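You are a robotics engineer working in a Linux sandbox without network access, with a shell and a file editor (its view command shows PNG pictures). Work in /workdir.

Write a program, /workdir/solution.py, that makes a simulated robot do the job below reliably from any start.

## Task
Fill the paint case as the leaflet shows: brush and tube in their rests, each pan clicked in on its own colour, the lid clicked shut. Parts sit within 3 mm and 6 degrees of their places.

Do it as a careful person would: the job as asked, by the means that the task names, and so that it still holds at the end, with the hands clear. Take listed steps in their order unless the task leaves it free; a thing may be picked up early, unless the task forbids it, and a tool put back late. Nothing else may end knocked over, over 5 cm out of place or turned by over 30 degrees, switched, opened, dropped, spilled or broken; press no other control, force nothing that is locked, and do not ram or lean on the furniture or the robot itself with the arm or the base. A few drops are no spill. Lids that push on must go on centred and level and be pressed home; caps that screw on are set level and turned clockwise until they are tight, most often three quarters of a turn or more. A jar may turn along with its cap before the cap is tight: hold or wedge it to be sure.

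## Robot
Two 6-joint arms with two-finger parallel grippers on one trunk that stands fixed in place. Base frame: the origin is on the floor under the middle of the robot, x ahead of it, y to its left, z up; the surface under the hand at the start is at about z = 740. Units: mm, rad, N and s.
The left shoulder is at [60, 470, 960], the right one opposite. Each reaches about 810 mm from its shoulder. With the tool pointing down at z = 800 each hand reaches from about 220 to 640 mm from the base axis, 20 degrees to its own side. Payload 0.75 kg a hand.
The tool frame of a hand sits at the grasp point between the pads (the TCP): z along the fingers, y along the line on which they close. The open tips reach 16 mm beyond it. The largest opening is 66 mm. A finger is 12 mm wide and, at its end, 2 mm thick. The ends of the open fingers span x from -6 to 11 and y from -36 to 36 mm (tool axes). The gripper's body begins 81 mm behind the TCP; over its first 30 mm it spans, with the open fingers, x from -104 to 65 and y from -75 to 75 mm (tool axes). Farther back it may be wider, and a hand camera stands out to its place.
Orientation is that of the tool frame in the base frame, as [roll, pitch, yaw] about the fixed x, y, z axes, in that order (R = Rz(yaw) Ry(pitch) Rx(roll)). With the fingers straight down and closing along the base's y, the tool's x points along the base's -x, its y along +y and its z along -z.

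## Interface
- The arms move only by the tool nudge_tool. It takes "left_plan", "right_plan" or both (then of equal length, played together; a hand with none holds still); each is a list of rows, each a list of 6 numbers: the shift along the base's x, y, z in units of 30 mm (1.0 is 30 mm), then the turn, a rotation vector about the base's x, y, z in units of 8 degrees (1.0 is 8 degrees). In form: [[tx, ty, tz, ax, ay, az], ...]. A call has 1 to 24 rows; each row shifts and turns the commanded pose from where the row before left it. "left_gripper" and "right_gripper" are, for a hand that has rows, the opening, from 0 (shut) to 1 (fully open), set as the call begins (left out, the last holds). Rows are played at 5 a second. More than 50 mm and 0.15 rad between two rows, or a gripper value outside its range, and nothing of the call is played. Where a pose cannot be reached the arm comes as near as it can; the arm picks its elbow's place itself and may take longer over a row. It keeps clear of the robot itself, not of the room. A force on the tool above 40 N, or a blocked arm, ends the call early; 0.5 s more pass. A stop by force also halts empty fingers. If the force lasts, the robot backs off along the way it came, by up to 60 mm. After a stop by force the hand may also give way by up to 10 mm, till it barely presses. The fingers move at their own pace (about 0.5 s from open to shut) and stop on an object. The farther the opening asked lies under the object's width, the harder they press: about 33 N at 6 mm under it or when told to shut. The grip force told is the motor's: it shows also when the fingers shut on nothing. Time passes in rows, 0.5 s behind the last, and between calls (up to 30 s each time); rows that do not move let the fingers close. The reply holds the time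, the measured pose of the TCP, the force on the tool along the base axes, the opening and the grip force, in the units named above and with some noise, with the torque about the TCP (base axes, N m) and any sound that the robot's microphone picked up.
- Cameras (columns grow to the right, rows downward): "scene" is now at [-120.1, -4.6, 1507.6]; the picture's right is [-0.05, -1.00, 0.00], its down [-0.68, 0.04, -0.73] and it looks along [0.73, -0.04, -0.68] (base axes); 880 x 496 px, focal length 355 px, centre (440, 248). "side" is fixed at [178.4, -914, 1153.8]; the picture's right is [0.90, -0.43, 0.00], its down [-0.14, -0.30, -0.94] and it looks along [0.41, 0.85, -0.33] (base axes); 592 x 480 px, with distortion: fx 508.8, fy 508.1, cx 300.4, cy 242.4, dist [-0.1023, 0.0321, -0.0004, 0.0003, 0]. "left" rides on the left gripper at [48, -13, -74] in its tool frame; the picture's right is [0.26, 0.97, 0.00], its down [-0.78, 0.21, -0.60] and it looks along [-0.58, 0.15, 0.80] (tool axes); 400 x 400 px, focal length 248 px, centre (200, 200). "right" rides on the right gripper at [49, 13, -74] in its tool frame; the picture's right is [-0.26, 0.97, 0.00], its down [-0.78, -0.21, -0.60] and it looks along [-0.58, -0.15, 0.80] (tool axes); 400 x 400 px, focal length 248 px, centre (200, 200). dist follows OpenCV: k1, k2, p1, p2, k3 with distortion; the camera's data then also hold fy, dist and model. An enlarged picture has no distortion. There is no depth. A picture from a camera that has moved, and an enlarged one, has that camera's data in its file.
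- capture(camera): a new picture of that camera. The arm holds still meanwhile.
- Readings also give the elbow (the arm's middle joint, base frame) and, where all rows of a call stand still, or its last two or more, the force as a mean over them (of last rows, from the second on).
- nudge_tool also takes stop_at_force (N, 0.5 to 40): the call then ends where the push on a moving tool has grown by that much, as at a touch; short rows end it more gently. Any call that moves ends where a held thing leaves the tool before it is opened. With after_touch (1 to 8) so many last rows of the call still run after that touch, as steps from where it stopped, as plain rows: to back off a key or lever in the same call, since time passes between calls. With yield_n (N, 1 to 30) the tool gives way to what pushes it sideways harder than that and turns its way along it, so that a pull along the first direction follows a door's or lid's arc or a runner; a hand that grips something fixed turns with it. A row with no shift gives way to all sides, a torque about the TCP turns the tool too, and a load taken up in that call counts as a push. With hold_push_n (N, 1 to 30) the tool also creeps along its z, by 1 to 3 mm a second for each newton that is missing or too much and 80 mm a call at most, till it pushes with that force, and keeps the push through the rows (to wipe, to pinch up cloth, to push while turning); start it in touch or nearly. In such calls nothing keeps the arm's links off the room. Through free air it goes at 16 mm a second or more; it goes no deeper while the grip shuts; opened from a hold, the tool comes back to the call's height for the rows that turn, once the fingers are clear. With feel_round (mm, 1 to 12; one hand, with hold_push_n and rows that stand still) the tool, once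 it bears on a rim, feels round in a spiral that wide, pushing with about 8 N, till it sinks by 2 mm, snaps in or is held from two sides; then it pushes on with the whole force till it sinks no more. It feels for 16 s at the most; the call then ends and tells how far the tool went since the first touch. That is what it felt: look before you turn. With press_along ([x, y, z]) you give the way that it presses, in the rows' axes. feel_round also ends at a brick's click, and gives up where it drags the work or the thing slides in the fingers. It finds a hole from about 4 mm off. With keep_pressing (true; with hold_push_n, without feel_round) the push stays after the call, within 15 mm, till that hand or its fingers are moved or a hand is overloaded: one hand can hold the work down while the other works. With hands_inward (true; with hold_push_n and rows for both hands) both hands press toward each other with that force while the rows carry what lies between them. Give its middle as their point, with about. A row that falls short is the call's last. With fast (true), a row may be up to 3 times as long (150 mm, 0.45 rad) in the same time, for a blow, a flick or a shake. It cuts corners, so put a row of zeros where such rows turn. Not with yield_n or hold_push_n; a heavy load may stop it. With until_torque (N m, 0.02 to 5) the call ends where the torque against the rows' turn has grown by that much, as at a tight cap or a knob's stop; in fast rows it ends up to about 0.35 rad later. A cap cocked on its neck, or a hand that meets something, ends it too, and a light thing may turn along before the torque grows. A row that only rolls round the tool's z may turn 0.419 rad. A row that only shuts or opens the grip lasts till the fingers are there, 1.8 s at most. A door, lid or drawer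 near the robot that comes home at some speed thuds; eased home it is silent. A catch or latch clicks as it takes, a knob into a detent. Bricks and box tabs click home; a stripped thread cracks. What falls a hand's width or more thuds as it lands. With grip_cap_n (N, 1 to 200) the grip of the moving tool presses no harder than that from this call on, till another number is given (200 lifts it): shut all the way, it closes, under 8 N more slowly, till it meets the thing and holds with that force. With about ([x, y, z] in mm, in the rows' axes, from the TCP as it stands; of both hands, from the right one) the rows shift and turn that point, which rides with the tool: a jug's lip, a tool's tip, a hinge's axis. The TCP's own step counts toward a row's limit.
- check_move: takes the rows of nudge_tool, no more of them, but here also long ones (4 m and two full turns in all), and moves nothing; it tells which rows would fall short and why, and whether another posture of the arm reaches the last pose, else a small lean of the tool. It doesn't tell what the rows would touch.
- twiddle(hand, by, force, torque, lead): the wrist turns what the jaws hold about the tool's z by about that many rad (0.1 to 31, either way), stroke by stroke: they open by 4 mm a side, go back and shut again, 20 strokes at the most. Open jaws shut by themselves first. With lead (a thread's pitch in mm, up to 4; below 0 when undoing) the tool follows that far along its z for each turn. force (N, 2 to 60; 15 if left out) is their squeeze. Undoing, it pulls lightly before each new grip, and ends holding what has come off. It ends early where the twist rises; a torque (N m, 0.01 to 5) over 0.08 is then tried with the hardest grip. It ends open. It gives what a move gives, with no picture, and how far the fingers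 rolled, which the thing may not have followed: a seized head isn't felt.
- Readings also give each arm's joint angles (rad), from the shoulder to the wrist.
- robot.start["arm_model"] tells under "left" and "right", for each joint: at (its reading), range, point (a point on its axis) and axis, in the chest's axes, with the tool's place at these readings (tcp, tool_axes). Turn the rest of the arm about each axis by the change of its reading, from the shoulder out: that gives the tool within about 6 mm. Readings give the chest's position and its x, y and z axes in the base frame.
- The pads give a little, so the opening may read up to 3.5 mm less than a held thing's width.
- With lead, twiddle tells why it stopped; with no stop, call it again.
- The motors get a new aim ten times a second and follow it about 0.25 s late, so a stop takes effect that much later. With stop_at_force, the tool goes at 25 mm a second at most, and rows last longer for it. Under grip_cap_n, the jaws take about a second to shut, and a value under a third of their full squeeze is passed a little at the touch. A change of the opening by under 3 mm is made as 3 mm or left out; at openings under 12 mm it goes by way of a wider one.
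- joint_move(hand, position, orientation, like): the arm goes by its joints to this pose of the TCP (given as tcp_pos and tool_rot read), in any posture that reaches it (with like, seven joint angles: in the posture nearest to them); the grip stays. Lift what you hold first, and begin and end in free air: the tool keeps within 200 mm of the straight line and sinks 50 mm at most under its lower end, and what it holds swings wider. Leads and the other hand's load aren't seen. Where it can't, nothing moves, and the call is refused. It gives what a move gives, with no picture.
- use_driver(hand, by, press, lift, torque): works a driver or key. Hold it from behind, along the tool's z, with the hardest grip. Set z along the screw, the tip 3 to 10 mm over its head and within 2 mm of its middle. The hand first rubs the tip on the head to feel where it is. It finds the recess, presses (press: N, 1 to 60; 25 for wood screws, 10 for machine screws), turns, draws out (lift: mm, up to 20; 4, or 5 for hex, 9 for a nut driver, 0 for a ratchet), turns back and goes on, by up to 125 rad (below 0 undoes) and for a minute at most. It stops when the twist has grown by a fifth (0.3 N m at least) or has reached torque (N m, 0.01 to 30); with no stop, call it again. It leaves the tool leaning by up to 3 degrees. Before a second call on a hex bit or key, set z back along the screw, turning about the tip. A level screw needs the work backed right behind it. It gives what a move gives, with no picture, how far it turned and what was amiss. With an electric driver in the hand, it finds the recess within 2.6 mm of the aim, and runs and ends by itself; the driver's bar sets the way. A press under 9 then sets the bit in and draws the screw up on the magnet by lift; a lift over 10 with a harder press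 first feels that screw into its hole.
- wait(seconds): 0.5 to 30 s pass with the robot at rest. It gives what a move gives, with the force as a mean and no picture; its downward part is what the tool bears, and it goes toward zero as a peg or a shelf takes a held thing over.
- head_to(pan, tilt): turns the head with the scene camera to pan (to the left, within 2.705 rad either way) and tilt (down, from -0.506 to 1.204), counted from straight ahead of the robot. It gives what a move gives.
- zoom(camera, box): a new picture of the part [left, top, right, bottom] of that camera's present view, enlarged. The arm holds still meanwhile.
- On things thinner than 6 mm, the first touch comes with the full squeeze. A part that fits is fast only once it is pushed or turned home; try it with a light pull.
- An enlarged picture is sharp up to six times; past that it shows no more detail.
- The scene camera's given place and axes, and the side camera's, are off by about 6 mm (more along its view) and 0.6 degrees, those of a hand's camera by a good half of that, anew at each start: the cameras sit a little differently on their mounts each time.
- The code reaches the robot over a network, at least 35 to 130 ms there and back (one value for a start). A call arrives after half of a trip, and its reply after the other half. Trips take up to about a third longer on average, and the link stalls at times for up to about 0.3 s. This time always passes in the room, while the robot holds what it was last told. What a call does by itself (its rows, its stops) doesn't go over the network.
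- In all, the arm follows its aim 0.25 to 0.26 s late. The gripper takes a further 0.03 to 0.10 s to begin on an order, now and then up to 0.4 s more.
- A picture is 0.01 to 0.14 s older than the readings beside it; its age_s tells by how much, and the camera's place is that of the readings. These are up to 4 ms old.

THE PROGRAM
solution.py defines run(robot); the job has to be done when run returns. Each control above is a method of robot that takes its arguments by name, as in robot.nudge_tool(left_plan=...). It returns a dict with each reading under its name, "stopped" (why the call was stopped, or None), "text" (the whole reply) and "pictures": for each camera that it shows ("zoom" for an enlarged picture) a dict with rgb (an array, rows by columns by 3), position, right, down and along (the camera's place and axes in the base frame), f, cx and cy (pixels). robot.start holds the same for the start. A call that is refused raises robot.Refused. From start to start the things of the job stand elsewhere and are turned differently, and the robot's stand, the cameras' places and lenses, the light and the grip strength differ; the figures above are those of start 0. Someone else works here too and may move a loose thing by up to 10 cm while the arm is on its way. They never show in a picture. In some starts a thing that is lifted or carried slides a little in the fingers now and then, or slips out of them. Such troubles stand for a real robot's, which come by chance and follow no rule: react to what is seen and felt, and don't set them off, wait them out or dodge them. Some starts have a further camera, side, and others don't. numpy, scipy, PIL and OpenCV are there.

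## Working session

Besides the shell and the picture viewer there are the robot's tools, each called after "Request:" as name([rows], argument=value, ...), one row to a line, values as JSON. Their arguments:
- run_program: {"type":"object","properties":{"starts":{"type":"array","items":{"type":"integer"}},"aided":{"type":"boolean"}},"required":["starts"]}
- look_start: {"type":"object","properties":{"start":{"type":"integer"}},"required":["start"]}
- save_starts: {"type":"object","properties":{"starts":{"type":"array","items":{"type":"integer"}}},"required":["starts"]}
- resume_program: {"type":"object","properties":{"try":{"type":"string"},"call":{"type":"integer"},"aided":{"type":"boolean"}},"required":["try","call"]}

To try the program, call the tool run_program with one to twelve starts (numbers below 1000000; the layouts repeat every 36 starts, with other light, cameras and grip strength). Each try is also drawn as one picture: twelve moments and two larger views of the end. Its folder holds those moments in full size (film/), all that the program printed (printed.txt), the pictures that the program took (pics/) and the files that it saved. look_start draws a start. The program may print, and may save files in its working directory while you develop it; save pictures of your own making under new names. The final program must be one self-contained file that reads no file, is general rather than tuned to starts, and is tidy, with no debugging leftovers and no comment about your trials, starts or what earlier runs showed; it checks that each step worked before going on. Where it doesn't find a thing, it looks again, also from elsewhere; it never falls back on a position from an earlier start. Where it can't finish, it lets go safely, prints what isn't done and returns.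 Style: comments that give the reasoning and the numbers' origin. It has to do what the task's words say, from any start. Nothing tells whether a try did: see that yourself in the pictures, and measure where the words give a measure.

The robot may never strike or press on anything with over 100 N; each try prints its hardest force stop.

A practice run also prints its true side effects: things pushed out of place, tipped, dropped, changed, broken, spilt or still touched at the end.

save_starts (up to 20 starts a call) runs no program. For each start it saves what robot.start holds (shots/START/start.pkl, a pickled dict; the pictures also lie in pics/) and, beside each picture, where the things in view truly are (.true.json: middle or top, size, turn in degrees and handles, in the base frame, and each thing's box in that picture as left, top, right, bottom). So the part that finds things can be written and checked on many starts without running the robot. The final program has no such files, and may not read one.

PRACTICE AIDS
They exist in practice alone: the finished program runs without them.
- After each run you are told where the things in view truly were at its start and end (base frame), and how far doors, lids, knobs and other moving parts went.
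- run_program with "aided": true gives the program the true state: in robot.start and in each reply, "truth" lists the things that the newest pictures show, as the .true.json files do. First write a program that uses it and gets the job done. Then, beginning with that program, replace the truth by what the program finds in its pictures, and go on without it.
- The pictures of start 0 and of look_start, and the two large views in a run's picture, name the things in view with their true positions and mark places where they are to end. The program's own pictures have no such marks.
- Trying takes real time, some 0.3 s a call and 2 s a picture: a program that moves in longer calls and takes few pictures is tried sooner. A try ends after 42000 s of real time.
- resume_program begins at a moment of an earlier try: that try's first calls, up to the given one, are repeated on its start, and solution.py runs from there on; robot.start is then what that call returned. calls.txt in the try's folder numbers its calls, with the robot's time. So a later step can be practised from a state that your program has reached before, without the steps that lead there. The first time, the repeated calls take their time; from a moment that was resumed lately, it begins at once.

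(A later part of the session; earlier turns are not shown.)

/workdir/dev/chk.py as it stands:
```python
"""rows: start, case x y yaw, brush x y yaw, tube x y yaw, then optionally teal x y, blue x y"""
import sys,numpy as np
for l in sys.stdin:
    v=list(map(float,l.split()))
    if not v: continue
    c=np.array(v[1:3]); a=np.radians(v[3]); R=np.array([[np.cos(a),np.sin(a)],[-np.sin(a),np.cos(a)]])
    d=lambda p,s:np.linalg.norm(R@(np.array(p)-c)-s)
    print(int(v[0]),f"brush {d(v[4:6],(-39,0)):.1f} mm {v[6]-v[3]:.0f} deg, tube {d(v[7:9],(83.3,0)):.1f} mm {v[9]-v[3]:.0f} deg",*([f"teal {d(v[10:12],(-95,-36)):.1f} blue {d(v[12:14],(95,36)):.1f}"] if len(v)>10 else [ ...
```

```bash
cd /workdir && sed -n 940,1464p solution.py
```

```text
        arm = nearest(arms, piece.pose)
        for angle in rad((90, 270) if piece.long else range(0, 360, 45)):
            way = about_z(yaw_of(piece.pose) + angle)[:, 0]
            move = plan_transfer(arm, piece, frame(NUDGE * way) @ piece.pose, seat, ground)
            moves.append(move._replace(strain=move.strain + 18, nudge=way))
        for stop in stopovers(arm, piece, ground):
            move = plan_transfer(arm, piece, piece.pose, stop, ground)
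            if move.grasp is not None:
                onward = plan_transfer(arm, piece, stop, seat, ground)
                moves.append(move._replace(strain=move.strain + onward.strain + 5))
    if all(move.strain == np.inf for move in moves):
        raise Trouble(f"there is no way to take the {piece.name}")
    return min(moves, key=lambda move: move.strain)


def nearest(arms, pose):
    return min(arms, key=lambda arm: norm(arm.shoulder - pose[:3, 3]))


def awkwardness(places, loads):
    """How badly each of these poses of the case suits the loads, which are (arm, piece).

    Upright fingers reach 600 mm from the shoulder; pans may go in leaning, the others hardly.
    Nearer than x = 300 the leaning wrist comes close to the robot's plate.
    """
    total = np.zeros(len(places))
    for arm, piece in loads:
        spots = (places @ piece.seat)[:, :2, 3]
        beyond = norm(spots - arm.shoulder[:2], axis=1) - 600
        total += np.maximum(0, beyond / 40 if piece.name in WELLS else (beyond + 45) / 25) ** 2
        total += np.maximum(0, (300 - spots[:, 0]) / 15) ** 2
    return total


def plan_slide(arms, case, trays, pieces):
    """Where to drag the case next: (arm, grip in the case's frame, goal), or None if it stands well."""
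    loose = [piece for piece in pieces if piece.pose is not None and not piece.seated]
    loads = [(nearest(arms, piece.pose), piece) for piece in loose]
    x, y, a = np.mgrid[280:600:12, -150:151:12, -90:91:10].reshape(3, -1)
    here = np.r_[case.pose[:2, 3], yaw_of(case.pose)]
    steps = np.c_[x, y, here[2] + rad(a)] - here
    effort = norm(steps * (1, 1, 100), axis=1) / 300
    gains = awkwardness(case.pose[None], loads) - effort - awkwardness(flats(x, y, 0, here[2] + rad(a)), loads)
    # The edge of the case keeps 14 mm from everything, or what it has now.
    corners = FOOTPRINT[[0, 1, 3, 2, 0]]
    edge = np.vstack([np.linspace(p, q, 20) for p, q in zip(corners, corners[1:])])
    floor, ground = Ground(trays + loose), Ground(trays + pieces + [case])
    needed = min(floor.free[floor.cells(apply(case.pose, edge))].min() - 1, 14)
    points = hand_points(14)
    grips = [(arm, pinch((plate, 0, 6), lean, 4, side), abs(plate) / 50 + (plate != 44.5))
             for arm in arms for plate in PLATES for lean in LEANS for side in (np.pi / 2, -np.pi / 2)]
    grips = [(strain(arm, case.pose @ grip, ground, points) + extra, arm, grip) for arm, grip, extra in grips]
    grips = sorted((grip for grip in grips if grip[0] < np.inf), key=lambda grip: grip[0])[:12]
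    for index in np.argsort(-gains)[:(gains > 1.5).sum()]:
        x, y, yaw = (here + np.linspace(0, 1, 25)[:, None] * steps[index]).T
        way = flats(x, y, case.pose[2, 3], yaw)
        if floor.free[floor.cells((way[:, :3, :3] @ edge.T + way[:, :3, 3:]).transpose(0, 2, 1))].min() < needed:
            continue
        for _, arm, grip in grips:
            if all(strain(arm, pose @ grip, floor, points) < 12 for pose in way[::-4]):
                path = np.array([arm.joints_for(pose @ grip) for pose in way])
                if abs(np.diff(path, axis=0)).max() < 0.5:
                    return arm, grip, way[-1]
    return None


# ---------------------------------------------------------------- the job

# How far the six numbers of a pose may be off (mm, rad), for a thing that:
LEVEL = (10, 10, 0.1, 0.001, 0.001, 0.2)  # lies at a known height under the scene camera
LYING = (8, 8, 1.5, 0.004, 0.004, 0.05)  # has only been seen by the scene camera
KNOWN = (4, 4, 0.8, 0.004, 0.004, 0.03)  # has been seen or put there by a hand
ENDWISE = (0.7, 4, 1.5, 0.004, 0.004, 0.02)  # has just been measured along its length
FALLEN = (8, 8, 6, 0.15, 0.15, 0.1)  # may lie on top of something
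TUMBLED = (8, 8, 8, 0.6, 0.6, 0.1)  # may lean on something at any angle
HELD = (1.2, 0.4, 0.8, 0.005, 0.005, 0.005)  # is between the fingers
SLID = (4, 0.4, 3, 0.005, 0.005, 0.005)  # has slid between them

# The job is given up after so many setbacks in a row, or after three moves for each of its pieces.
PATIENCE, MOVES = 8, 45


class Job:
    def __init__(self, robot):
        self.robot = robot
        self.arms = [Arm(robot, side) for side in ("left", "right")]
        self.eyes = {arm: Eye(arm) for arm in self.arms}
        self.pieces = all_pieces()
        self.case = Case(self.pieces)
        self.trays = []
        self.scene, self.boxes, self.scene_error = None, None, np.eye(4)
        self.sightings, self.places = [], []
        self.moves, self.setbacks = 0, 0

    def things(self):
        return self.trays + self.pieces + [self.case]

    def seat_of(self, piece):
        return self.case.pose @ piece.seat

    def use(self, arm):
        """One arm works at a time, the other waits out of its way."""
        for other in self.arms:
            if other is not arm:
                other.park()

    def look(self, arm):
        return self.eyes[arm].look(self.scene)

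    # -- finding things

    def outside(self, points):
        return on_table(points) & ~self.case.covers(points)

    def in_case(self, piece):
        return piece.pose is not None and self.case.covers(piece.pose[:3, 3])

    def survey(self):
        """Look at the whole table, in two enlarged halves, and find the case and all that is loose."""
        self.use(None)
        if self.boxes is None:
            self.robot.head_to(pan=0, tilt=0.8)
            view = mosaic([self.robot.capture(camera="scene")["pictures"]["scene"]])
            bottom, top = view.project(np.array([(215, 0, TABLE), (790, 0, TABLE + 40)]))[:, 1]
            width = (bottom - top) * 880 / 496
            self.boxes = [[int(left), int(top), int(left + width), int(bottom)]
                          for left in (view.centre[0] - width + 4, view.centre[0] - 4)]
        self.scene = scene = mosaic([self.robot.zoom(camera="scene", box=box)["pictures"]["zoom"]
                                     for box in self.boxes])
        scene.pose = self.scene_error @ scene.pose
        spots = np.stack(np.mgrid[240:700:10, -450:450:10, TABLE:TABLE + 1], -1)[:, :, 0]
        scene.white = np.nanmedian(scene.at(scene.project(spots)), axis=(0, 1))
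        self.trays = scene.trays()
        self.place_case((scene.spot(self.case, on_table, LEVEL) or self.hunt(self.case, [on_table])).pose)
        for piece in self.left():
            if piece.missed or not self.in_case(piece):
                seen = scene.spot(piece, self.outside, LEVEL)
                piece.pose = seen and seen.pose

    def hunt(self, thing, regions):
        """Look for a thing with the hands' cameras, over the case first and then all over the table."""
        spots = [] if self.case.pose is None else [self.case.pose @ flat(x, 0, 0) for x in (-60, 60)]
        spots += [flat(x, y, TABLE) for y in (300, 0, -300) for x in (570, 350)]
        views = []
        for spot in spots:
            arm = nearest(self.arms, spot)
            self.use(arm)
            arm.swing(self.viewpoint(arm, spot, 170), FULL_OPENING)
            views.append(self.look(arm))
            seen = views[-1].spot(thing, regions[0], LYING)
            if seen and seen.share > 0.75 and seen.count > 25:
                return seen
        for region in regions:
            found = [seen for seen in (view.spot(thing, region, LYING) for view in views) if seen]
            if found:
                return max(found, key=lambda seen: seen.share * min(seen.count, 50))
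        raise Trouble(f"the {thing.name} is not to be seen")

    def viewpoint(self, arm, pose, distance, lean=5, spin=0, aside=0):
        """A hand pose that shows a place above the fingers; it leans more where reach is short."""
        for more in range(0, 60, 3):
            axes = leaning(arm.bearing(pose[:3, 3]) + rad(aside), rad(lean + more), rad(spin))
            hand = frame(pose[:3, 3], axes) @ frame((0.2 * distance - 25, 0, -distance - more))
            if arm.room(arm.joints_for(hand)) > 0.07 and hand[2, 3] > TABLE + 60:
                return hand
        raise Trouble("a place is too far away to look at")

    def broadside(self, arm, pose):
        """A view from above that has a long piece across the picture, with both its ends in sight."""
        spin = wrap(2 * (arm.bearing(pose[:3, 3]) - yaw_of(pose)) + np.pi) / 2
        arm.swing(self.viewpoint(arm, pose, 90, spin=np.degrees(spin)), FULL_OPENING)
        return self.look(arm)

    def calibrate(self):
        """Both hands look at the case from several sides, which shows their joints' errors."""
        by_scene = inverse(self.scene_error) @ self.case.pose
        sightings, places = list(self.sightings), self.places + [(*by_scene[:2, 3], yaw_of(by_scene))]
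        for arm in self.arms:
            self.use(arm)
            for way in (200, 5, 0, 0), (150, 25, 60, 15), (170, 15, -60, -15):
                arm.swing(self.viewpoint(arm, self.case.pose, *way), FULL_OPENING)
                view = self.look(arm)
                seen = view.spot(self.case, lambda points: norm(points - self.case.pose[:3, 3], axis=1) < 190,
                                 (30, 30, 15, 0.1, 0.1, 0.1), reach=8)
                if seen and seen.share > 0.6 and seen.count > 60:
                    sightings.append((self.eyes[arm], arm.q, len(places) - 1,
                                      seen._replace(pose=inverse(view.pose) @ seen.pose)))
                    self.place_case(calibrate(list(self.eyes.values()), sightings, places)[0][-1])
        # Good views agree within twice their doubt; where that fails again and again, less has to do.
        if (len(sightings) < len(self.sightings) + 5
                or calibrate(list(self.eyes.values()), sightings, places)[1] > 2 + self.setbacks / 2):
            self.sightings, self.places = [], []
            raise Trouble("the hands' views of the case do not agree")
        self.sightings, self.places = sightings, places
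        self.shift_loose(self.case.pose @ inverse(self.scene_error @ by_scene), self.case.pose, np.inf)
        self.scene_error = self.case.pose @ inverse(by_scene)

    def shift_loose(self, change, middle, radius):
        """Where the scene camera is wrong about one thing, it is as wrong about its neighbours."""
        for thing in self.trays + self.left():
            if thing.pose is not None and not self.in_case(thing) and norm((thing.pose - middle)[:3, 3]) < radius:
                thing.pose = change @ thing.pose

    def place_case(self, pose):
        """What lies in the case moves with it."""
        for piece in self.pieces:
            if piece.seated:
                piece.pose = pose @ piece.seat
            elif self.in_case(piece):
                piece.pose = pose @ inverse(self.case.pose) @ piece.pose
        self.case.pose = pose

    def track_case(self, view):
        """Measure the case anew, unless the picture shows less than half a dot's worth of it."""
        seen = view.locate(self.case, flat(*self.case.pose[:2, 3], CASE_FLOOR, yaw_of(self.case.pose)), KNOWN)
        if seen.shown >= 30:
            if seen.share < 0.3:
                raise Trouble("the case is not where it was")
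            self.place_case(seen.pose)

    def above_floor(self, pose):
        floors = [thing.pose[2, 3] for thing in self.trays + [self.case] if thing.covers(pose[:3, 3])]
        return pose[2, 3] - max(floors + [TABLE])

    def sight(self, view, piece, expected, doubt, upset, share):
        """A piece's pose, or None if less than this share of its outline shows.

        The freer fit is believed only if it explains much more of the outline.
        """
        seen = view.locate(piece, expected, doubt)
        if seen.share < 0.65:
            freer = view.locate(piece, expected, upset)
            if freer.share > seen.share + 0.2 and self.above_floor(freer.pose) > piece.depth - 3:
                seen = freer
        return seen.pose if seen.share > share and seen.count >= 25 else None

    def observe(self, view, piece, doubt):
        """Measure where a piece lies, and bring its surroundings into line with that."""
        pose = self.sight(view, piece, piece.pose, doubt, FALLEN if piece.long else TUMBLED, 0.4)
        piece.missed = piece.missed + 1 if pose is None else 0
        if pose is None:
            raise Trouble(f"the {piece.name} is not where it was")
        shift = (pose - piece.pose)[:3, 3] * (1, 1, 0)
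        if self.in_case(piece):
            view.hide(apply(pose, piece.body))
            self.track_case(view)
        elif norm(shift) < 10:
            self.shift_loose(frame(shift), pose, 300)
        # An outline's size tells its distance poorly. No piece sinks into the floor, and a level one has its middle
        # at most 10 mm over it, unless it is on top of another one. A pan is moved there along the line of sight.
        height, least = self.above_floor(pose), piece.depth if piece.long else -min(piece.body @ pose[2, :3])
        likely = np.clip(height, least, 10 if height < 16 and pose[2, 2] > 0.99 else None)
        way = np.array([0, 0, 1]) if piece.long else (pose - view.pose)[:3, 3]
        piece.pose = frame((likely - height) * way / way[2]) @ pose

    # -- the case

    def bring_case(self):
        """Drag the case by one of its plates to where both arms reach all its wells. Returns whether it did."""
        for drags in range(3):
            plan = plan_slide(self.arms, self.case, self.trays, self.pieces)
            if plan is None:
                return drags > 0
            arm, grip, goal = plan
            self.use(arm)
            arm.swing(backed(self.case.pose @ grip, 50), FULL_OPENING)
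            self.track_case(self.look(arm))
            self.approach(arm, self.case.pose @ grip, 14)
            arm.grip(0)
            if not 0.8 < arm.width < 6:
                raise Trouble("the fingers missed the case's plate")
            start, angle = self.case.pose, difference(self.case.pose, goal)[5]
            shift = goal[:3, 3] - start[:3, 3]
            arm.follow([arm.joints_for(frame(t * shift) @ start @ flat(0, 0, 1, t * angle) @ grip)
                        for t in eased(int(max(norm(shift) / 10, abs(angle) / 0.05)) + 4)])
            self.place_case(goal)
            self.let_go(arm, 14)
            self.track_case(self.look(arm))
        return True

    # -- handling

    def approach(self, arm, hand, opening):
        """Come in along the fingers, with a stop short of the thing to take out the last error."""
        arm.go(backed(hand, 16), opening=opening)
        arm.settle(backed(hand, 16), 1.5)
        arm.go(hand)
        miss = arm.settle(hand, 1.3)
        if miss[2] > 3 or norm(miss) > 5:
            raise Trouble("something is in the fingers' way")

    def let_go(self, arm, opening):
        arm.held = None
        arm.grip(min(opening, FULL_OPENING))
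        arm.go(backed(arm.hand, 50))

    def plan(self, arms, piece):
        return plan_move(arms, piece, self.seat_of(piece), Ground(self.things(), piece))

    def reach_for(self, piece):
        """Bring a hand over the piece and look at it from near. Returns the move that suits it."""
        move = self.plan(self.arms, piece)
        arm = move.arm
        self.use(arm)
        if piece.long:
            self.observe(self.broadside(arm, piece.pose), piece, LYING)
            move = self.plan([arm], piece)
        arm.swing(backed(move.hand, 50), piece.width + 30)
        if piece.long and self.in_case(piece):
            # Its place in the case is known now, and the case shows better from here than the piece.
            self.track_case(self.look(arm))
        else:
            self.observe(self.look(arm), piece, ENDWISE if piece.long else LYING)
        move = self.plan([arm], piece)
        if norm(difference(arm.hand, move.hand)[3:]) > 0.3:
            arm.swing(backed(move.hand, 50))
        return move

    def nudge(self, piece, move):
        """Sweep the shut fingertips over the rim, so that they take the piece along by its top."""
        arm, way = move.arm, move.nudge
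        top = raised(piece.pose, piece.body[:, 2].max() - 2.5)[:3, 3]
        start, end = (frame(top + (far - piece.width / 2) * way, move.hand[:3, :3]) for far in (-6, NUDGE + 1))
        self.approach(arm, start, 0)
        arm.go(end, raised(end, 30))
        piece.pose = frame(NUDGE * way) @ piece.pose

    def pick(self, piece, move):
        arm = move.arm
        self.approach(arm, move.hand, move.opening)
        # The thin tube and the brush get a light grip.
        arm.grip(0, 200 if piece.clicks else 14)
        arm.piece = piece
        arm.held = frame(apply(inverse(arm.hand), move.hand[:3, 3]) * (1, 0, 1)) @ inverse(move.grasp)
        if not arm.holds():
            raise Trouble(f"the fingers missed the {piece.name}")

    def carry(self, arm, target):
        """Take the piece over a target, low, so that it doesn't fall far if it slips.

        Returns the target in that turn, of those that leave the piece the same, which suits the arm best.
        """
        piece, here = arm.piece, arm.hand @ arm.held
        ground = Ground(self.things(), piece)
        height = max(ground.highest(here, target, piece.length + 30), CASE_FLOOR + 14) + 12 + piece.depth
        up = raised(arm.hand, height - here[2, 3])
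        # With the grasp as it came out, the fingers may have to brush something on their way down.
        for lift in 0, 12:
            for _, hand in ranked(arm, piece, raised(target, lift), inverse(arm.held), ground,
                                  piece.width + LOOSE, 0.03):
                for long_way in False, True:
                    path = arm.line(up, raised(hand, height - lift - target[2, 3]), long_way)
                    if arm.room(path) > -0.02:
                        arm.follow(np.vstack([arm.line(arm.hand, up), path]))
                        if not arm.holds():
                            raise Trouble(f"the {piece.name} has slipped out")
                        return raised(hand @ arm.held, -lift)
        raise Trouble(f"there is no way to carry the {piece.name}")

    def set_down(self, arm, target):
        piece = arm.piece
        arm.go(raised(self.carry(arm, target) @ inverse(arm.held), 1))
        piece.pose, piece.level = target, target[2, 3]
        if target[2, 2] < 0.5:
            piece.pose, piece.refusals = target @ OTHER_FACE, 0
        self.let_go(arm, piece.width + LOOSE)

    def aim(self, arm):
        """Bring the piece over its seat, where one picture shows both. Returns the hand pose that seats it."""
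        piece, seat = arm.piece, self.seat_of(arm.piece)
        same = inverse(seat) @ self.carry(arm, seat)
        view = self.look(arm)
        if piece.name in WELLS:
            # The dot under the pan has its colour, and would pass for a part of it.
            view.hide(apply(seat, drum(12, -7)))
        # A long piece is seen end on here, which tells less than the look before the grip did.
        if not piece.long:
            pose = self.sight(view, piece, arm.hand @ arm.held, HELD, SLID, 0.6)
            if pose is not None:
                arm.held = inverse(arm.hand) @ pose
        view.hide(apply(arm.hand @ arm.held, piece.body))
        self.track_case(view)
        return self.seat_of(piece) @ same @ inverse(arm.held)

    def lower(self, arm, hand):
        """Set the piece lightly into its seat. Returns whether it went in.

        Before its click a piece waits up to 2 mm over its seat; on the rim it is 4.5 mm over it.
        """
        arm.go(raised(hand, 9))
        arm.settle(raised(hand, 9), 0.9)
        if arm.piece.long:
            # Little guides a long piece, and a press would draw it aside: it is let go just over its place.
            over = raised(hand, 0.5 + arm.piece.clicks)
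            arm.go(over)
            return arm.settle(over, 0.9)[2] < 3 or arm.piece.seated
        arm.go(raised(hand, 2))
        for force in 3, 7:
            arm.press(hand, force)
        height = arm.hand[2, 3] - hand[2, 3]
        arm.follow([arm.q])
        return height < 3.3 or arm.piece.seated

    def inspect(self, arm, piece):
        """How far a piece lies from its seat, as a share of the 3 mm and 6 degrees that are allowed."""
        self.observe(self.broadside(arm, piece.pose) if piece.long else self.look(arm), piece, KNOWN)
        miss = difference(self.seat_of(piece), piece.pose)
        return max(norm(miss[:2]) / 3, norm(miss[4:]) / rad(6) if piece.long else 0)

    def push(self, arm, piece, axes):
        """Press a piece home with the shut fingertips; in a grip it would slide before it clicks."""
        top = raised(self.seat_of(piece), piece.body[:, 2].max())[:3, 3]
        # Leaning fingers touch with their lower corner.
        hand = frame(top, axes) @ frame((4.8 * np.tanh(axes[2, 0] / 0.1), 0, 0))
        arm.swing(raised(hand, 10), 0)
        arm.settle(raised(hand, 10), 2)
        arm.go(raised(hand, 2))
        # In small steps, so as to stop at the click. A push fit takes up to about 25 N.
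        for force in range(8, 30, 3):
            on_rim = force > 23 and arm.hand[2, 3] > hand[2, 3] + 3
            if not piece.seated and not on_rim:
                arm.press(hand, force)
        if not piece.seated:
            # A pan that stands high may only be wedged; from one that is right down, one refusal is enough.
            piece.refusals += 1 if arm.hand[2, 3] > hand[2, 3] + 1.3 else 2
        arm.go(raised(arm.hand, 25))

    def put_in(self, piece):
        """Move a piece into the case, or to a place from which it can go there.

        A piece that ends up askew, or doesn't click, stays unseated and is picked up again.
        """
        move = self.reach_for(piece)
        arm = move.arm
        if move.nudge is not None:
            return self.nudge(piece, move)
        self.pick(piece, move)
        if not np.allclose(move.target, self.seat_of(piece)):
            return self.set_down(arm, move.target)
        any(self.lower(arm, self.aim(arm)) for _ in range(3))
        axes = arm.hand[:3, :3]
        piece.pose = raised(self.seat_of(piece), 1.5 * piece.clicks)
        self.let_go(arm, piece.width + LOOSE)
        if not piece.clicks:
            piece.seated = self.inspect(arm, piece) < 0.55
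        elif not piece.seated and self.inspect(arm, piece) < (0.6 if piece.long else 0.9):
            self.push(arm, piece, axes)

    def empty_hands(self):
        """Lay a loose piece back where it came from, let go of anything else, and draw back."""
        for arm in self.arms:
            try:
                if arm.holds() and not arm.piece.seated:
                    arm.go(raised(arm.hand, 20))
                    arm.jump(arm.lead(arm.q))
                    self.set_down(arm, arm.piece.pose)
                elif arm.command is not None and not arm.parked:
                    self.let_go(arm, arm.width + LOOSE)
            finally:
                arm.held = None

    # -- the whole job

    def get_ready(self):
        self.empty_hands()
        self.survey()
        if self.setbacks == PATIENCE // 2:
            self.sightings, self.places = [], []
        if not self.sightings:
            for eye in self.eyes.values():
                eye.find_fingers()
            self.calibrate()
        if self.bring_case():
            self.survey()
            self.calibrate()

    def fill(self):
        """Put the pieces in, in the leaflet's order."""
        while self.left() and self.moves < MOVES:
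            self.moves += 1
            piece = self.left()[0]
            if piece.pose is None or piece.missed > 1:
                piece.pose = self.hunt(piece, [self.outside, on_table]).pose
            if piece.name != "lid" or self.in_case(piece) or self.sticks_in_place():
                self.put_in(piece)
            if piece.seated:
                self.setbacks = 0

    def left(self):
        return [piece for piece in self.pieces if not piece.seated]

    def sticks_in_place(self):
        """The last chance to see whether the tube or the brush has been knocked."""
        arm = nearest(self.arms, self.case.pose)
        self.use(arm)
        for piece in self.pieces[:2]:
            # It stays loose if the look doesn't find it at all.
            piece.seated = False
            piece.seated = self.inspect(arm, piece) < 0.7
        return all(piece.seated for piece in self.pieces[:2])

    def finish(self):
        self.empty_hands()
        self.use(None)

    def attempt(self, *steps):
        try:
            for step in steps:
                step()
            return True
        except (Trouble, self.robot.Refused) as trouble:
            print(f"Setback: {trouble}.")
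            self.setbacks += 1
            return False

    def run(self):
        while self.setbacks < PATIENCE and not self.attempt(self.get_ready, self.fill):
            pass
        any(self.attempt(self.finish) for _ in range(3))
        left = [piece.name for piece in self.left()]
        print("Not in place: " + ", ".join(left) + "." if left else "The case is filled and shut.")


def run(robot):
    Job(robot).run()
```

Request:
run_program(starts=[129,130,131,132,133,134,135,136,137,138])

```text
start 129: the program ran to its end; ended at 879 s after 501 calls; force stops 0; side effects: none; picture: runs/032_start129/film.png
truly, at the start (base frame, mm): paint case middle [511.0, -16.0, 747.0], turned -54.0 degrees; short brush middle [650.0, 346.0, 754.0], turned -90.0 degrees; paint tube middle [650.0, 215.0, 754.0], turned -90.0 degrees; teal paint pan middle [450.0, 375.0, 751.0], turned 90.0 degrees; red paint pan middle [449.0, 235.0, 751.0], turned 2.0 degrees; black paint pan middle [509.0, 280.0, 751.0], turned -118.0 degrees; yellow paint pan middle [515.0, 375.0, 751.0], turned 90.0 degrees; purple paint pan middle [596.0, 251.0, 751.0], turned 3.0 degrees; white paint pan middle [541.0, 223.0, 751.0], turned -132.0 degrees; green paint pan middle [580.0, 375.0, 751.0], turned 90.0 degrees; pink paint pan middle [580.0, 300.0, 751.0], turned 90.0 degrees; blue paint pan middle [446.0, -228.0, 751.0], turned 90.0 degrees; brown paint pan middle [516.0, -253.0, 751.0], turned -34.0 degrees; orange paint pan middle [578.0, -228.0, 751.0], turned 90.0 degrees; grey paint pan middle [644.0, -228.0, 751.0], turned 90.0 degrees; case lid middle [545.0, -365.0, 762.0], turned 0.0 degrees
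truly, at the end (base frame, mm): paint case middle [387.0, -7.0, 747.0], turned -144.0 degrees; short brush middle [420.0, 17.0, 755.0], turned -144.0 degrees; paint tube middle [320.0, -56.0, 755.0], turned -144.0 degrees; teal paint pan middle [443.0, 77.0, 753.0], turned 96.0 degrees; red paint pan middle [424.0, -25.0, 753.0], turned -17.0 degrees; black paint pan middle [351.0, 11.0, 753.0], turned 176.0 degrees; yellow paint pan middle [485.0, 19.0, 753.0], turned 56.0 degrees; purple paint pan middle [362.0, -70.0, 753.0], turned -65.0 degrees; white paint pan middle [289.0, -34.0, 753.0], turned 155.0 degrees; green paint pan middle [412.0, 55.0, 753.0], turned 48.0 degrees; pink paint pan middle [393.0, -48.0, 753.0], turned 1.0 degrees; blue paint pan middle [332.0, -92.0, 753.0], turned 97.0 degrees; brown paint pan middle [381.0, 33.0, 753.0], turned -4.0 degrees; orange paint pan middle [455.0, -3.0, 753.0], turned 115.0 degrees; grey paint pan middle [320.0, -12.0, 753.0], turned 133.0 degrees; case lid middle [387.0, -7.0, 765.0], turned 36.0 degrees
The case is filled and shut.

start 130: the program ran to its end; ended at 968 s after 553 calls; force stops 0; side effects: none; picture: runs/032_start130/film.png
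truly, at the start (base frame, mm): paint case middle [485.0, -87.0, 747.0], turned -77.0 degrees; short brush middle [639.0, 257.0, 754.0], turned -92.0 degrees; paint tube middle [634.0, 126.0, 754.0], turned -92.0 degrees; teal paint pan middle [441.0, 294.0, 751.0], turned 88.0 degrees; red paint pan middle [435.0, 246.0, 751.0], turned -169.0 degrees; black paint pan middle [435.0, 144.0, 751.0], turned 88.0 degrees; yellow paint pan middle [506.0, 291.0, 751.0], turned 88.0 degrees; purple paint pan middle [537.0, 239.0, 751.0], turned 126.0 degrees; white paint pan middle [523.0, 114.0, 751.0], turned -134.0 degrees; green paint pan middle [571.0, 289.0, 751.0], turned 88.0 degrees; pink paint pan middle [584.0, 135.0, 751.0], turned 123.0 degrees; blue paint pan middle [425.0, -296.0, 751.0], turned 89.0 degrees; brown paint pan middle [491.0, -297.0, 751.0], turned 89.0 degrees; orange paint pan middle [557.0, -297.0, 751.0], turned 89.0 degrees; grey paint pan middle [610.0, -284.0, 751.0], turned 94.0 degrees; case lid middle [523.0, -434.0, 762.0], turned -1.0 degrees
truly, at the end (base frame, mm): paint case middle [378.0, -8.0, 747.0], turned 3.0 degrees; short brush middle [339.0, -10.0, 755.0], turned 3.0 degrees; paint tube middle [461.0, -3.0, 755.0], turned 3.0 degrees; teal paint pan middle [285.0, -49.0, 753.0], turned -11.0 degrees; red paint pan middle [357.0, 27.0, 753.0], turned -180.0 degrees; black paint pan middle [399.0, -43.0, 753.0], turned 88.0 degrees; yellow paint pan middle [281.0, 23.0, 753.0], turned 32.0 degrees; purple paint pan middle [432.0, 31.0, 753.0], turned 92.0 degrees; white paint pan middle [474.0, -38.0, 753.0], turned -142.0 degrees; green paint pan middle [323.0, -47.0, 753.0], turned 54.0 degrees; pink paint pan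 middle [395.0, 29.0, 753.0], turned 113.0 degrees; blue paint pan middle [470.0, 33.0, 753.0], turned 84.0 degrees; brown paint pan middle [361.0, -45.0, 753.0], turned 128.0 degrees; orange paint pan middle [319.0, 25.0, 753.0], turned 106.0 degrees; grey paint pan middle [437.0, -41.0, 753.0], turned 131.0 degrees; case lid middle [378.0, -8.0, 765.0], turned 3.0 degrees
The case is filled and shut.

start 131: the program ran to its end; ended at 843 s after 477 calls; force stops 0; side effects: none; picture: runs/032_start131/film.png
truly, at the start (base frame, mm): paint case middle [552.0, -91.0, 747.0], turned 162.0 degrees; short brush middle [650.0, 296.0, 754.0], turned -90.0 degrees; paint tube middle [650.0, 165.0, 754.0], turned -90.0 degrees; teal paint pan middle [450.0, 325.0, 751.0], turned 90.0 degrees; red paint pan middle [450.0, 250.0, 751.0], turned 90.0 degrees; black paint pan middle [555.0, 243.0, 751.0], turned 156.0 degrees; yellow paint pan middle [515.0, 325.0, 751.0], turned 90.0 degrees; purple paint pan middle [598.0, 184.0, 751.0], turned 53.0 degrees; white paint pan middle [440.0, 193.0, 751.0], turned -44.0 degrees; green paint pan middle [580.0, 325.0, 751.0], turned 90.0 degrees; pink paint pan middle [610.0, 248.0, 751.0], turned 90.0 degrees; blue paint pan middle [448.0, -279.0, 751.0], turned 83.0 degrees; brown paint pan middle [513.0, -287.0, 751.0], turned 83.0 degrees; orange paint pan middle [557.0, -328.0, 751.0], turned -172.0 degrees; grey paint pan middle [637.0, -313.0, 751.0], turned 133.0 degrees; case lid middle [531.0, -427.0, 762.0], turned -7.0 degrees
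truly, at the end (base frame, mm): paint case middle [390.0, 19.0, 747.0], turned -179.0 degrees; short brush middle [430.0, 20.0, 755.0], turned -179.0 degrees; paint tube middle [307.0, 18.0, 755.0], turned -179.0 degrees; teal paint pan middle [485.0, 57.0, 753.0], turned 61.0 degrees; red paint pan middle [410.0, -17.0, 753.0], turned 62.0 degrees; black paint pan middle [371.0, 55.0, 753.0], turned 133.0 degrees; yellow paint pan middle [486.0, -15.0, 753.0], turned 59.0 degrees; purple paint pan middle [334.0, -18.0, 753.0], turned 36.0 degrees; white paint pan middle [295.0, 54.0, 753.0], turned -48.0 degrees; green paint pan middle [447.0, 56.0, 753.0], turned 52.0 degrees; pink paint pan middle [372.0, -17.0, 753.0], turned 65.0 degrees; blue paint pan middle [296.0, -18.0, 753.0], turned 141.0 degrees; brown paint pan middle [409.0, 55.0, 753.0], turned 113.0 degrees; orange paint pan middle [448.0, -16.0, 753.0], turned -135.0 degrees; grey paint pan middle [333.0, 54.0, 753.0], turned 175.0 degrees; case lid middle [390.0, 19.0, 765.0], turned 1.0 degrees
The case is filled and shut.

start 132: the program ran to its end; ended at 905 s after 495 calls; force stops 0; side effects: none; picture: runs/032_start132/film.png
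truly, at the start (base frame, mm): paint case middle [540.0, -2.0, 747.0], turned 84.0 degrees; short brush middle [625.0, 363.0, 754.0], turned -90.0 degrees; paint tube middle [625.0, 232.0, 754.0], turned -90.0 degrees; teal paint pan middle [425.0, 392.0, 751.0], turned 90.0 degrees; red paint pan middle [543.0, 255.0, 751.0], turned 22.0 degrees; black paint pan middle [432.0, 276.0, 751.0], turned 17.0 degrees; yellow paint pan middle [490.0, 392.0, 751.0], turned 90.0 degrees; purple paint pan middle [490.0, 317.0, 751.0], turned 90.0 degrees; white paint pan middle [490.0, 242.0, 751.0], turned 90.0 degrees; green paint pan middle [555.0, 392.0, 751.0], turned 90.0 degrees; pink paint pan middle [546.0, 341.0, 751.0], turned 126.0 degrees; blue paint pan middle [430.0, -232.0, 751.0], turned 91.0 degrees; brown paint pan middle [496.0, -231.0, 751.0], turned 91.0 degrees; orange paint pan middle [562.0, -230.0, 751.0], turned 91.0 degrees; grey paint pan middle [626.0, -242.0, 751.0], turned 37.0 degrees; case lid middle [531.0, -367.0, 762.0], turned 1.0 degrees
truly, at the end (base frame, mm): paint case middle [336.0, 19.0, 747.0], turned 94.0 degrees; short brush middle [338.0, -20.0, 755.0], turned 94.0 degrees; paint tube middle [331.0, 100.0, 755.0], turned 94.0 degrees; teal paint pan middle [378.0, -74.0, 753.0], turned 52.0 degrees; red paint pan middle [301.0, -3.0, 753.0], turned -13.0 degrees; black paint pan middle [371.0, 40.0, 753.0], turned -9.0 degrees; yellow paint pan middle [306.0, -79.0, 753.0], turned 54.0 degrees; purple paint pan middle [297.0, 73.0, 753.0], turned 58.0 degrees; white paint pan middle [366.0, 116.0, 753.0], turned 59.0 degrees; green paint pan middle [375.0, -36.0, 753.0], turned 45.0 degrees; pink paint pan middle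 [299.0, 35.0, 753.0], turned 84.0 degrees; blue paint pan middle [294.0, 111.0, 753.0], turned 131.0 degrees; brown paint pan middle [373.0, 2.0, 753.0], turned 118.0 degrees; orange paint pan middle [304.0, -41.0, 753.0], turned 125.0 degrees; grey paint pan middle [368.0, 78.0, 753.0], turned 84.0 degrees; case lid middle [336.0, 19.0, 765.0], turned 93.0 degrees
Setback: the yellow is not where it was.
The case is filled and shut.

start 133: the program ran to its end; ended at 1049 s after 585 calls; force stops 0; side effects: none; picture: runs/032_start133/film.png
truly, at the start (base frame, mm): paint case middle [553.0, -58.0, 747.0], turned 27.0 degrees; short brush middle [630.0, 296.0, 754.0], turned -95.0 degrees; paint tube middle [618.0, 165.0, 754.0], turned -95.0 degrees; teal paint pan middle [433.0, 342.0, 751.0], turned 85.0 degrees; red paint pan middle [548.0, 200.0, 751.0], turned 93.0 degrees; black paint pan middle [420.0, 193.0, 751.0], turned 85.0 degrees; yellow paint pan middle [498.0, 337.0, 751.0], turned 85.0 degrees; purple paint pan middle [469.0, 281.0, 751.0], turned -167.0 degrees; white paint pan middle [519.0, 276.0, 751.0], turned 110.0 degrees; green paint pan middle [562.0, 331.0, 751.0], turned 85.0 degrees; pink paint pan middle [589.0, 279.0, 751.0], turned 12.0 degrees; blue paint pan middle [447.0, -257.0, 751.0], turned 91.0 degrees; brown paint pan middle [513.0, -275.0, 751.0], turned -155.0 degrees; orange paint pan middle [579.0, -254.0, 751.0], turned 91.0 degrees; grey paint pan middle [645.0, -253.0, 751.0], turned 91.0 degrees; case lid middle [549.0, -392.0, 762.0], turned 1.0 degrees
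truly, at the end (base frame, mm): paint case middle [345.0, -27.0, 747.0], turned 88.0 degrees; short brush middle [343.0, -67.0, 755.0], turned 88.0 degrees; paint tube middle [348.0, 54.0, 755.0], turned 88.0 degrees; teal paint pan middle [377.0, -124.0, 753.0], turned -52.0 degrees; red paint pan middle [308.0, -45.0, 753.0], turned 65.0 degrees; black paint pan middle [382.0, -10.0, 753.0], turned 76.0 degrees; yellow paint pan middle [305.0, -121.0, 753.0], turned 0.0 degrees; purple paint pan middle [311.0, 31.0, 753.0], turned 161.0 degrees; white paint pan middle [385.0, 66.0, 753.0], turned 81.0 degrees; green paint pan middle [378.0, -86.0, 753.0], turned 52.0 degrees; pink paint pan middle [310.0, -7.0, 753.0], turned -19.0 degrees; blue paint pan middle [313.0, 69.0, 753.0], turned 129.0 degrees; brown paint pan middle [380.0, -48.0, 753.0], turned -143.0 degrees; orange paint pan middle [306.0, -83.0, 753.0], turned 119.0 degrees; grey paint pan middle [383.0, 28.0, 753.0], turned 131.0 degrees; case lid middle [345.0, -27.0, 765.0], turned 87.0 degrees
The case is filled and shut.

start 134: the program ran to its end; ended at 848 s after 465 calls; force stops 0; side effects: none; picture: runs/032_start134/film.png
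truly, at the start (base frame, mm): paint case middle [485.0, -61.0, 747.0], turned -1.0 degrees; short brush middle [650.0, 296.0, 754.0], turned -90.0 degrees; paint tube middle [577.0, 189.0, 751.0], turned 143.0 degrees; teal paint pan middle [450.0, 325.0, 751.0], turned 90.0 degrees; red paint pan middle [450.0, 250.0, 751.0], turned 90.0 degrees; black paint pan middle [448.0, 195.0, 751.0], turned -179.0 degrees; yellow paint pan middle [515.0, 325.0, 751.0], turned 90.0 degrees; purple paint pan middle [515.0, 250.0, 751.0], turned 90.0 degrees; white paint pan middle [515.0, 175.0, 751.0], turned 90.0 degrees; green paint pan middle [580.0, 325.0, 751.0], turned 90.0 degrees; pink paint pan middle [580.0, 250.0, 751.0], turned 90.0 degrees; blue paint pan middle [446.0, -278.0, 751.0], turned 90.0 degrees; brown paint pan middle [512.0, -278.0, 751.0], turned 90.0 degrees; orange paint pan middle [565.0, -275.0, 751.0], turned 21.0 degrees; grey paint pan middle [644.0, -278.0, 751.0], turned 90.0 degrees; case lid middle [545.0, -415.0, 762.0], turned 0.0 degrees
truly, at the end (base frame, mm): paint case middle [324.0, 15.0, 747.0], turned -81.0 degrees; short brush middle [318.0, 55.0, 755.0], turned -81.0 degrees; paint tube middle [337.0, -66.0, 755.0], turned -81.0 degrees; teal paint pan middle [273.0, 103.0, 753.0], turned 23.0 degrees; red paint pan middle [356.0, 39.0, 753.0], turned 70.0 degrees; black paint pan middle [291.0, -10.0, 753.0], turned 145.0 degrees; yellow paint pan middle [344.0, 114.0, 753.0], turned 57.0 degrees; purple paint pan middle [369.0, -36.0, 753.0], turned 68.0 degrees; white paint pan middle [304.0, -85.0, 753.0], turned 51.0 degrees; green paint pan middle [279.0, 65.0, 753.0], turned 26.0 degrees; pink paint pan middle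 [363.0, 2.0, 753.0], turned 55.0 degrees; blue paint pan middle [375.0, -73.0, 753.0], turned 113.0 degrees; brown paint pan middle [285.0, 28.0, 753.0], turned 137.0 degrees; orange paint pan middle [350.0, 77.0, 753.0], turned 61.0 degrees; grey paint pan middle [298.0, -47.0, 753.0], turned 141.0 degrees; case lid middle [324.0, 15.0, 765.0], turned 99.0 degrees
The case is filled and shut.

start 135: the program ran to its end; ended at 1045 s after 563 calls; force stops 0; side effects: none; picture: runs/032_start135/film.png
truly, at the start (base frame, mm): paint case middle [554.0, -56.0, 747.0], turned -21.0 degrees; short brush middle [650.0, 296.0, 754.0], turned -90.0 degrees; paint tube middle [527.0, 219.0, 751.0], turned 135.0 degrees; teal paint pan middle [450.0, 325.0, 751.0], turned 90.0 degrees; red paint pan middle [455.0, 267.0, 751.0], turned 8.0 degrees; black paint pan middle [450.0, 175.0, 751.0], turned 90.0 degrees; yellow paint pan middle [515.0, 325.0, 751.0], turned 90.0 degrees; purple paint pan middle [522.0, 150.0, 751.0], turned 25.0 degrees; white paint pan middle [598.0, 244.0, 751.0], turned -5.0 degrees; green paint pan middle [580.0, 325.0, 751.0], turned 90.0 degrees; pink paint pan middle [573.0, 149.0, 751.0], turned -112.0 degrees; blue paint pan middle [434.0, -271.0, 751.0], turned 86.0 degrees; brown paint pan middle [500.0, -276.0, 751.0], turned 86.0 degrees; orange paint pan middle [556.0, -290.0, 751.0], turned 136.0 degrees; grey paint pan middle [617.0, -273.0, 751.0], turned -41.0 degrees; case lid middle [522.0, -415.0, 762.0], turned -4.0 degrees
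truly, at the end (base frame, mm): paint case middle [331.0, 35.0, 747.0], turned -80.0 degrees; short brush middle [324.0, 74.0, 755.0], turned -80.0 degrees; paint tube middle [345.0, -47.0, 755.0], turned -80.0 degrees; teal paint pan middle [279.0, 122.0, 753.0], turned 25.0 degrees; red paint pan middle [363.0, 59.0, 753.0], turned -17.0 degrees; black paint pan middle [298.0, 10.0, 753.0], turned 22.0 degrees; yellow paint pan middle [350.0, 134.0, 753.0], turned 57.0 degrees; purple paint pan middle [376.0, -16.0, 753.0], turned 2.0 degrees; white paint pan middle [311.0, -65.0, 753.0], turned -49.0 degrees; green paint pan middle [285.0, 85.0, 753.0], turned 26.0 degrees; pink paint pan middle [369.0, 22.0, 753.0], turned -122.0 degrees; blue paint pan middle [382.0, -53.0, 753.0], turned 122.0 degrees; brown paint pan middle [292.0, 47.0, 753.0], turned 147.0 degrees; orange paint pan middle [356.0, 97.0, 753.0], turned 42.0 degrees; grey paint pan middle [305.0, -28.0, 753.0], turned -3.0 degrees; case lid middle [331.0, 35.0, 765.0], turned 100.0 degrees
Setback: the right arm stopped: stopped in row 1 (right hand): the held thing left the tool; the commanded pose is now the measured one.
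The case is filled and shut.

start 136: the program ran to its end; ended at 982 s after 539 calls; force stops 0; side effects: none; picture: runs/032_start136/film.png
truly, at the start (base frame, mm): paint case middle [568.0, -40.0, 747.0], turned 25.0 degrees; short brush middle [700.0, 346.0, 754.0], turned -90.0 degrees; paint tube middle [700.0, 215.0, 754.0], turned -90.0 degrees; teal paint pan middle [500.0, 375.0, 751.0], turned 90.0 degrees; red paint pan middle [500.0, 300.0, 751.0], turned 90.0 degrees; black paint pan middle [531.0, 221.0, 751.0], turned -136.0 degrees; yellow paint pan middle [565.0, 375.0, 751.0], turned 90.0 degrees; purple paint pan middle [653.0, 207.0, 751.0], turned -143.0 degrees; white paint pan middle [598.0, 221.0, 751.0], turned 10.0 degrees; green paint pan middle [630.0, 375.0, 751.0], turned 90.0 degrees; pink paint pan middle [648.0, 263.0, 751.0], turned -1.0 degrees; blue paint pan middle [496.0, -228.0, 751.0], turned 90.0 degrees; brown paint pan middle [562.0, -228.0, 751.0], turned 90.0 degrees; orange paint pan middle [628.0, -228.0, 751.0], turned 90.0 degrees; grey paint pan middle [681.0, -263.0, 751.0], turned 145.0 degrees; case lid middle [595.0, -365.0, 762.0], turned 0.0 degrees
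truly, at the end (base frame, mm): paint case middle [340.0, 15.0, 747.0], turned 93.0 degrees; short brush middle [342.0, -26.0, 755.0], turned 93.0 degrees; paint tube middle [335.0, 97.0, 755.0], turned 94.0 degrees; teal paint pan middle [382.0, -78.0, 753.0], turned 49.0 degrees; red paint pan middle [305.0, -6.0, 753.0], turned 55.0 degrees; black paint pan middle [375.0, 36.0, 753.0], turned -167.0 degrees; yellow paint pan middle [310.0, -82.0, 753.0], turned 32.0 degrees; purple paint pan middle [301.0, 70.0, 753.0], turned 171.0 degrees; white paint pan middle [370.0, 112.0, 753.0], turned -22.0 degrees; green paint pan middle [379.0, -40.0, 753.0], turned 42.0 degrees; pink paint pan middle [303.0, 32.0, 753.0], turned -49.0 degrees; blue paint pan middle [298.0, 108.0, 753.0], turned 130.0 degrees; brown paint pan middle [377.0, -2.0, 753.0], turned 118.0 degrees; orange paint pan middle [307.0, -44.0, 753.0], turned 125.0 degrees; grey paint pan middle [372.0, 74.0, 753.0], turned -151.0 degrees; case lid middle [340.0, 15.0, 765.0], turned 93.0 degrees
The case is filled and shut.

start 137: the program ran to its end; ended at 892 s after 502 calls; force stops 0; side effects: none; picture: runs/032_start137/film.png
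truly, at the start (base frame, mm): paint case middle [510.0, 45.0, 747.0], turned 149.0 degrees; short brush middle [637.0, 397.0, 754.0], turned -87.0 degrees; paint tube middle [644.0, 266.0, 754.0], turned -87.0 degrees; teal paint pan middle [436.0, 416.0, 751.0], turned 93.0 degrees; red paint pan middle [507.0, 247.0, 751.0], turned 159.0 degrees; black paint pan middle [439.0, 345.0, 751.0], turned -137.0 degrees; yellow paint pan middle [501.0, 419.0, 751.0], turned 93.0 degrees; purple paint pan middle [431.0, 260.0, 751.0], turned 170.0 degrees; white paint pan middle [574.0, 265.0, 751.0], turned 110.0 degrees; green paint pan middle [565.0, 422.0, 751.0], turned 93.0 degrees; pink paint pan middle [571.0, 326.0, 751.0], turned -44.0 degrees; blue paint pan middle [447.0, -181.0, 751.0], turned 89.0 degrees; brown paint pan middle [520.0, -214.0, 751.0], turned 41.0 degrees; orange paint pan middle [580.0, -203.0, 751.0], turned 30.0 degrees; grey paint pan middle [657.0, -207.0, 751.0], turned 179.0 degrees; case lid middle [543.0, -321.0, 762.0], turned -1.0 degrees
truly, at the end (base frame, mm): paint case middle [342.0, 16.0, 747.0], turned 91.0 degrees; short brush middle [343.0, -24.0, 755.0], turned 91.0 degrees; paint tube middle [341.0, 99.0, 755.0], turned 91.0 degrees; teal paint pan middle [380.0, -79.0, 753.0], turned 83.0 degrees; red paint pan middle [307.0, -4.0, 753.0], turned 131.0 degrees; black paint pan middle [378.0, 35.0, 753.0], turned 167.0 degrees; yellow paint pan middle [308.0, -80.0, 753.0], turned 52.0 degrees; purple paint pan middle [306.0, 72.0, 753.0], turned 148.0 degrees; white paint pan middle [377.0, 111.0, 753.0], turned 81.0 degrees; green paint pan middle [379.0, -41.0, 753.0], turned 40.0 degrees; pink paint pan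 middle [306.0, 34.0, 753.0], turned -78.0 degrees; blue paint pan middle [305.0, 110.0, 753.0], turned 124.0 degrees; brown paint pan middle [379.0, -3.0, 753.0], turned 57.0 degrees; orange paint pan middle [307.0, -42.0, 753.0], turned 66.0 degrees; grey paint pan middle [378.0, 73.0, 753.0], turned -142.0 degrees; case lid middle [342.0, 16.0, 765.0], turned 91.0 degrees
The case is filled and shut.

start 138: the program ran to its end; ended at 887 s after 506 calls; force stops 0; side effects: none; picture: runs/032_start138/film.png
truly, at the start (base frame, mm): paint case middle [552.0, -23.0, 747.0], turned -21.0 degrees; short brush middle [645.0, 348.0, 754.0], turned -88.0 degrees; paint tube middle [600.0, 177.0, 751.0], turned -172.0 degrees; teal paint pan middle [444.0, 371.0, 751.0], turned 92.0 degrees; red paint pan middle [472.0, 317.0, 751.0], turned 128.0 degrees; black paint pan middle [449.0, 221.0, 751.0], turned 92.0 degrees; yellow paint pan middle [509.0, 373.0, 751.0], turned 92.0 degrees; purple paint pan middle [524.0, 282.0, 751.0], turned 76.0 degrees; white paint pan middle [514.0, 223.0, 751.0], turned 92.0 degrees; green paint pan middle [574.0, 375.0, 751.0], turned 92.0 degrees; pink paint pan middle [582.0, 273.0, 751.0], turned 121.0 degrees; blue paint pan middle [446.0, -228.0, 751.0], turned 90.0 degrees; brown paint pan middle [512.0, -228.0, 751.0], turned 90.0 degrees; orange paint pan middle [560.0, -247.0, 751.0], turned 19.0 degrees; grey paint pan middle [644.0, -228.0, 751.0], turned 90.0 degrees; case lid middle [545.0, -365.0, 762.0], turned 0.0 degrees
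truly, at the end (base frame, mm): paint case middle [355.0, 17.0, 747.0], turned -109.0 degrees; short brush middle [368.0, 53.0, 755.0], turned -109.0 degrees; paint tube middle [328.0, -61.0, 755.0], turned -109.0 degrees; teal paint pan middle [352.0, 118.0, 753.0], turned 40.0 degrees; red paint pan middle [395.0, 23.0, 753.0], turned 82.0 degrees; black paint pan middle [315.0, 10.0, 753.0], turned 38.0 degrees; yellow paint pan middle [420.0, 95.0, 753.0], turned 65.0 degrees; purple paint pan middle [370.0, -49.0, 753.0], turned 41.0 degrees; white paint pan middle [290.0, -61.0, 753.0], turned 45.0 degrees; green paint pan middle [339.0, 82.0, 753.0], turned 60.0 degrees; pink paint pan middle [383.0, -13.0, 753.0], turned 77.0 degrees; blue paint pan middle [358.0, -85.0, 753.0], turned 109.0 degrees; brown paint pan middle [327.0, 46.0, 753.0], turned 124.0 degrees; orange paint pan middle [408.0, 59.0, 753.0], turned 50.0 degrees; grey paint pan middle [302.0, -25.0, 753.0], turned 134.0 degrees; case lid middle [355.0, 17.0, 765.0], turned 71.0 degrees
The case is filled and shut.
```

```bash
cd /workdir && python dev/chk.py <<'E'
129 387 -7 -144 420 17 -144 320 -56 -144 443 77 332 -92
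130 378 -8 3 339 -10 3 461 -3 3 285 -49 470 33
131 390 19 -179 430 20 -179 307 18 -179 485 57 296 -18
132 336 19 94 338 -20 94 331 100 94 378 -74 294 111
133 345 -27 88 343 -67 88 348 54 88 377 -124 313 69
134 324 15 -81 318 55 -81 337 -66 -81 273 103 375 -73
135 331 35 -80 324 74 -80 345 -47 -80 279 122 382 -53
136 340 15 93 342 -26 93 335 97 94 382 -78 298 108
137 342 16 91 343 -24 91 341 99 91 380 -79 305 110
138 355 17 -109 368 53 -109 328 -61 -109 352 118 358 -85
E
grep -n -i "left the tool\|thud" runs/032_start13*/calls.txt runs/032_start129/calls.txt | cut -c1-300; ls runs/032_start135 runs/032_start135/pics | head -120
```

```text
129 brush 1.8 mm 0 deg, tube 0.4 mm 0 deg teal 1.0 blue 0.7
130 brush 0.1 mm 0 deg, tube 0.7 mm 0 deg teal 0.1 blue 1.0
131 brush 1.1 mm 0 deg, tube 0.5 mm 0 deg teal 0.7 blue 0.7
132 brush 0.7 mm 0 deg, tube 2.2 mm 0 deg teal 0.9 blue 0.6
133 brush 1.2 mm 0 deg, tube 2.3 mm 0 deg teal 1.0 blue 0.7
134 brush 1.5 mm 0 deg, tube 1.3 mm 0 deg teal 0.6 blue 0.6
135 brush 0.6 mm 0 deg, tube 0.5 mm 0 deg teal 0.3 blue 1.2
136 brush 2.1 mm 0 deg, tube 1.3 mm 1 deg teal 1.1 blue 1.1
137 brush 1.1 mm 0 deg, tube 0.5 mm 0 deg teal 0.7 blue 0.7
138 brush 0.9 mm 0 deg, tube 0.8 mm 0 deg teal 0.6 blue 0.5
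runs/032_start135:
calls.txt
film
film.png
pics
printed.txt
solution.py

runs/032_start135/pics:
000_left.json
000_left.png
000_right.json
000_right.png
000_scene.json
000_scene.png
000_side.json
000_side.png
004_scene.json
004_scene.png
005_zoom.json
005_zoom.png
006_zoom.json
006_zoom.png
007_left.json
007_left.png
008_right.json
008_right.png
012_left.json
012_left.png
014_left.json
014_left.png
018_left.json
018_left.png
023_right.json
023_right.png
025_right.json
025_right.png
028_right.json
028_right.png
030_right.json
030_right.png
049_right.json
049_right.png
056_left.json
056_left.png
072_left.json
072_left.png
076_zoom.json
076_zoom.png
077_zoom.json
077_zoom.png
080_left.json
080_left.png
082_left.json
082_left.png
085_left.json
085_left.png
090_right.json
090_right.png
092_right.json
092_right.png
095_right.json
095_right.png
100_left.json
100_left.png
103_left.json
103_left.png
112_left.json
112_left.png
122_left.json
122_left.png
124_left.json
124_left.png
128_left.json
128_left.png
137_left.json
137_left.png
153_left.json
153_left.png
155_left.json
155_left.png
163_left.json
163_left.png
174_left.json
174_left.png
186_left.json
186_left.png
193_left.json
193_left.png
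204_left.json
204_left.png
214_right.json
214_right.png
229_zoom.json
229_zoom.png
230_zoom.json
230_zoom.png
233_left.json
233_left.png
240_left.json
240_left.png
252_left.json
252_left.png
268_left.json
268_left.png
285_left.json
285_left.png
301_left.json
301_left.png
309_left.json
309_left.png
322_left.json
322_left.png
333_right.json
333_right.png
339_right.json
339_right.png
352_right.json
352_right.png
363_left.json
```

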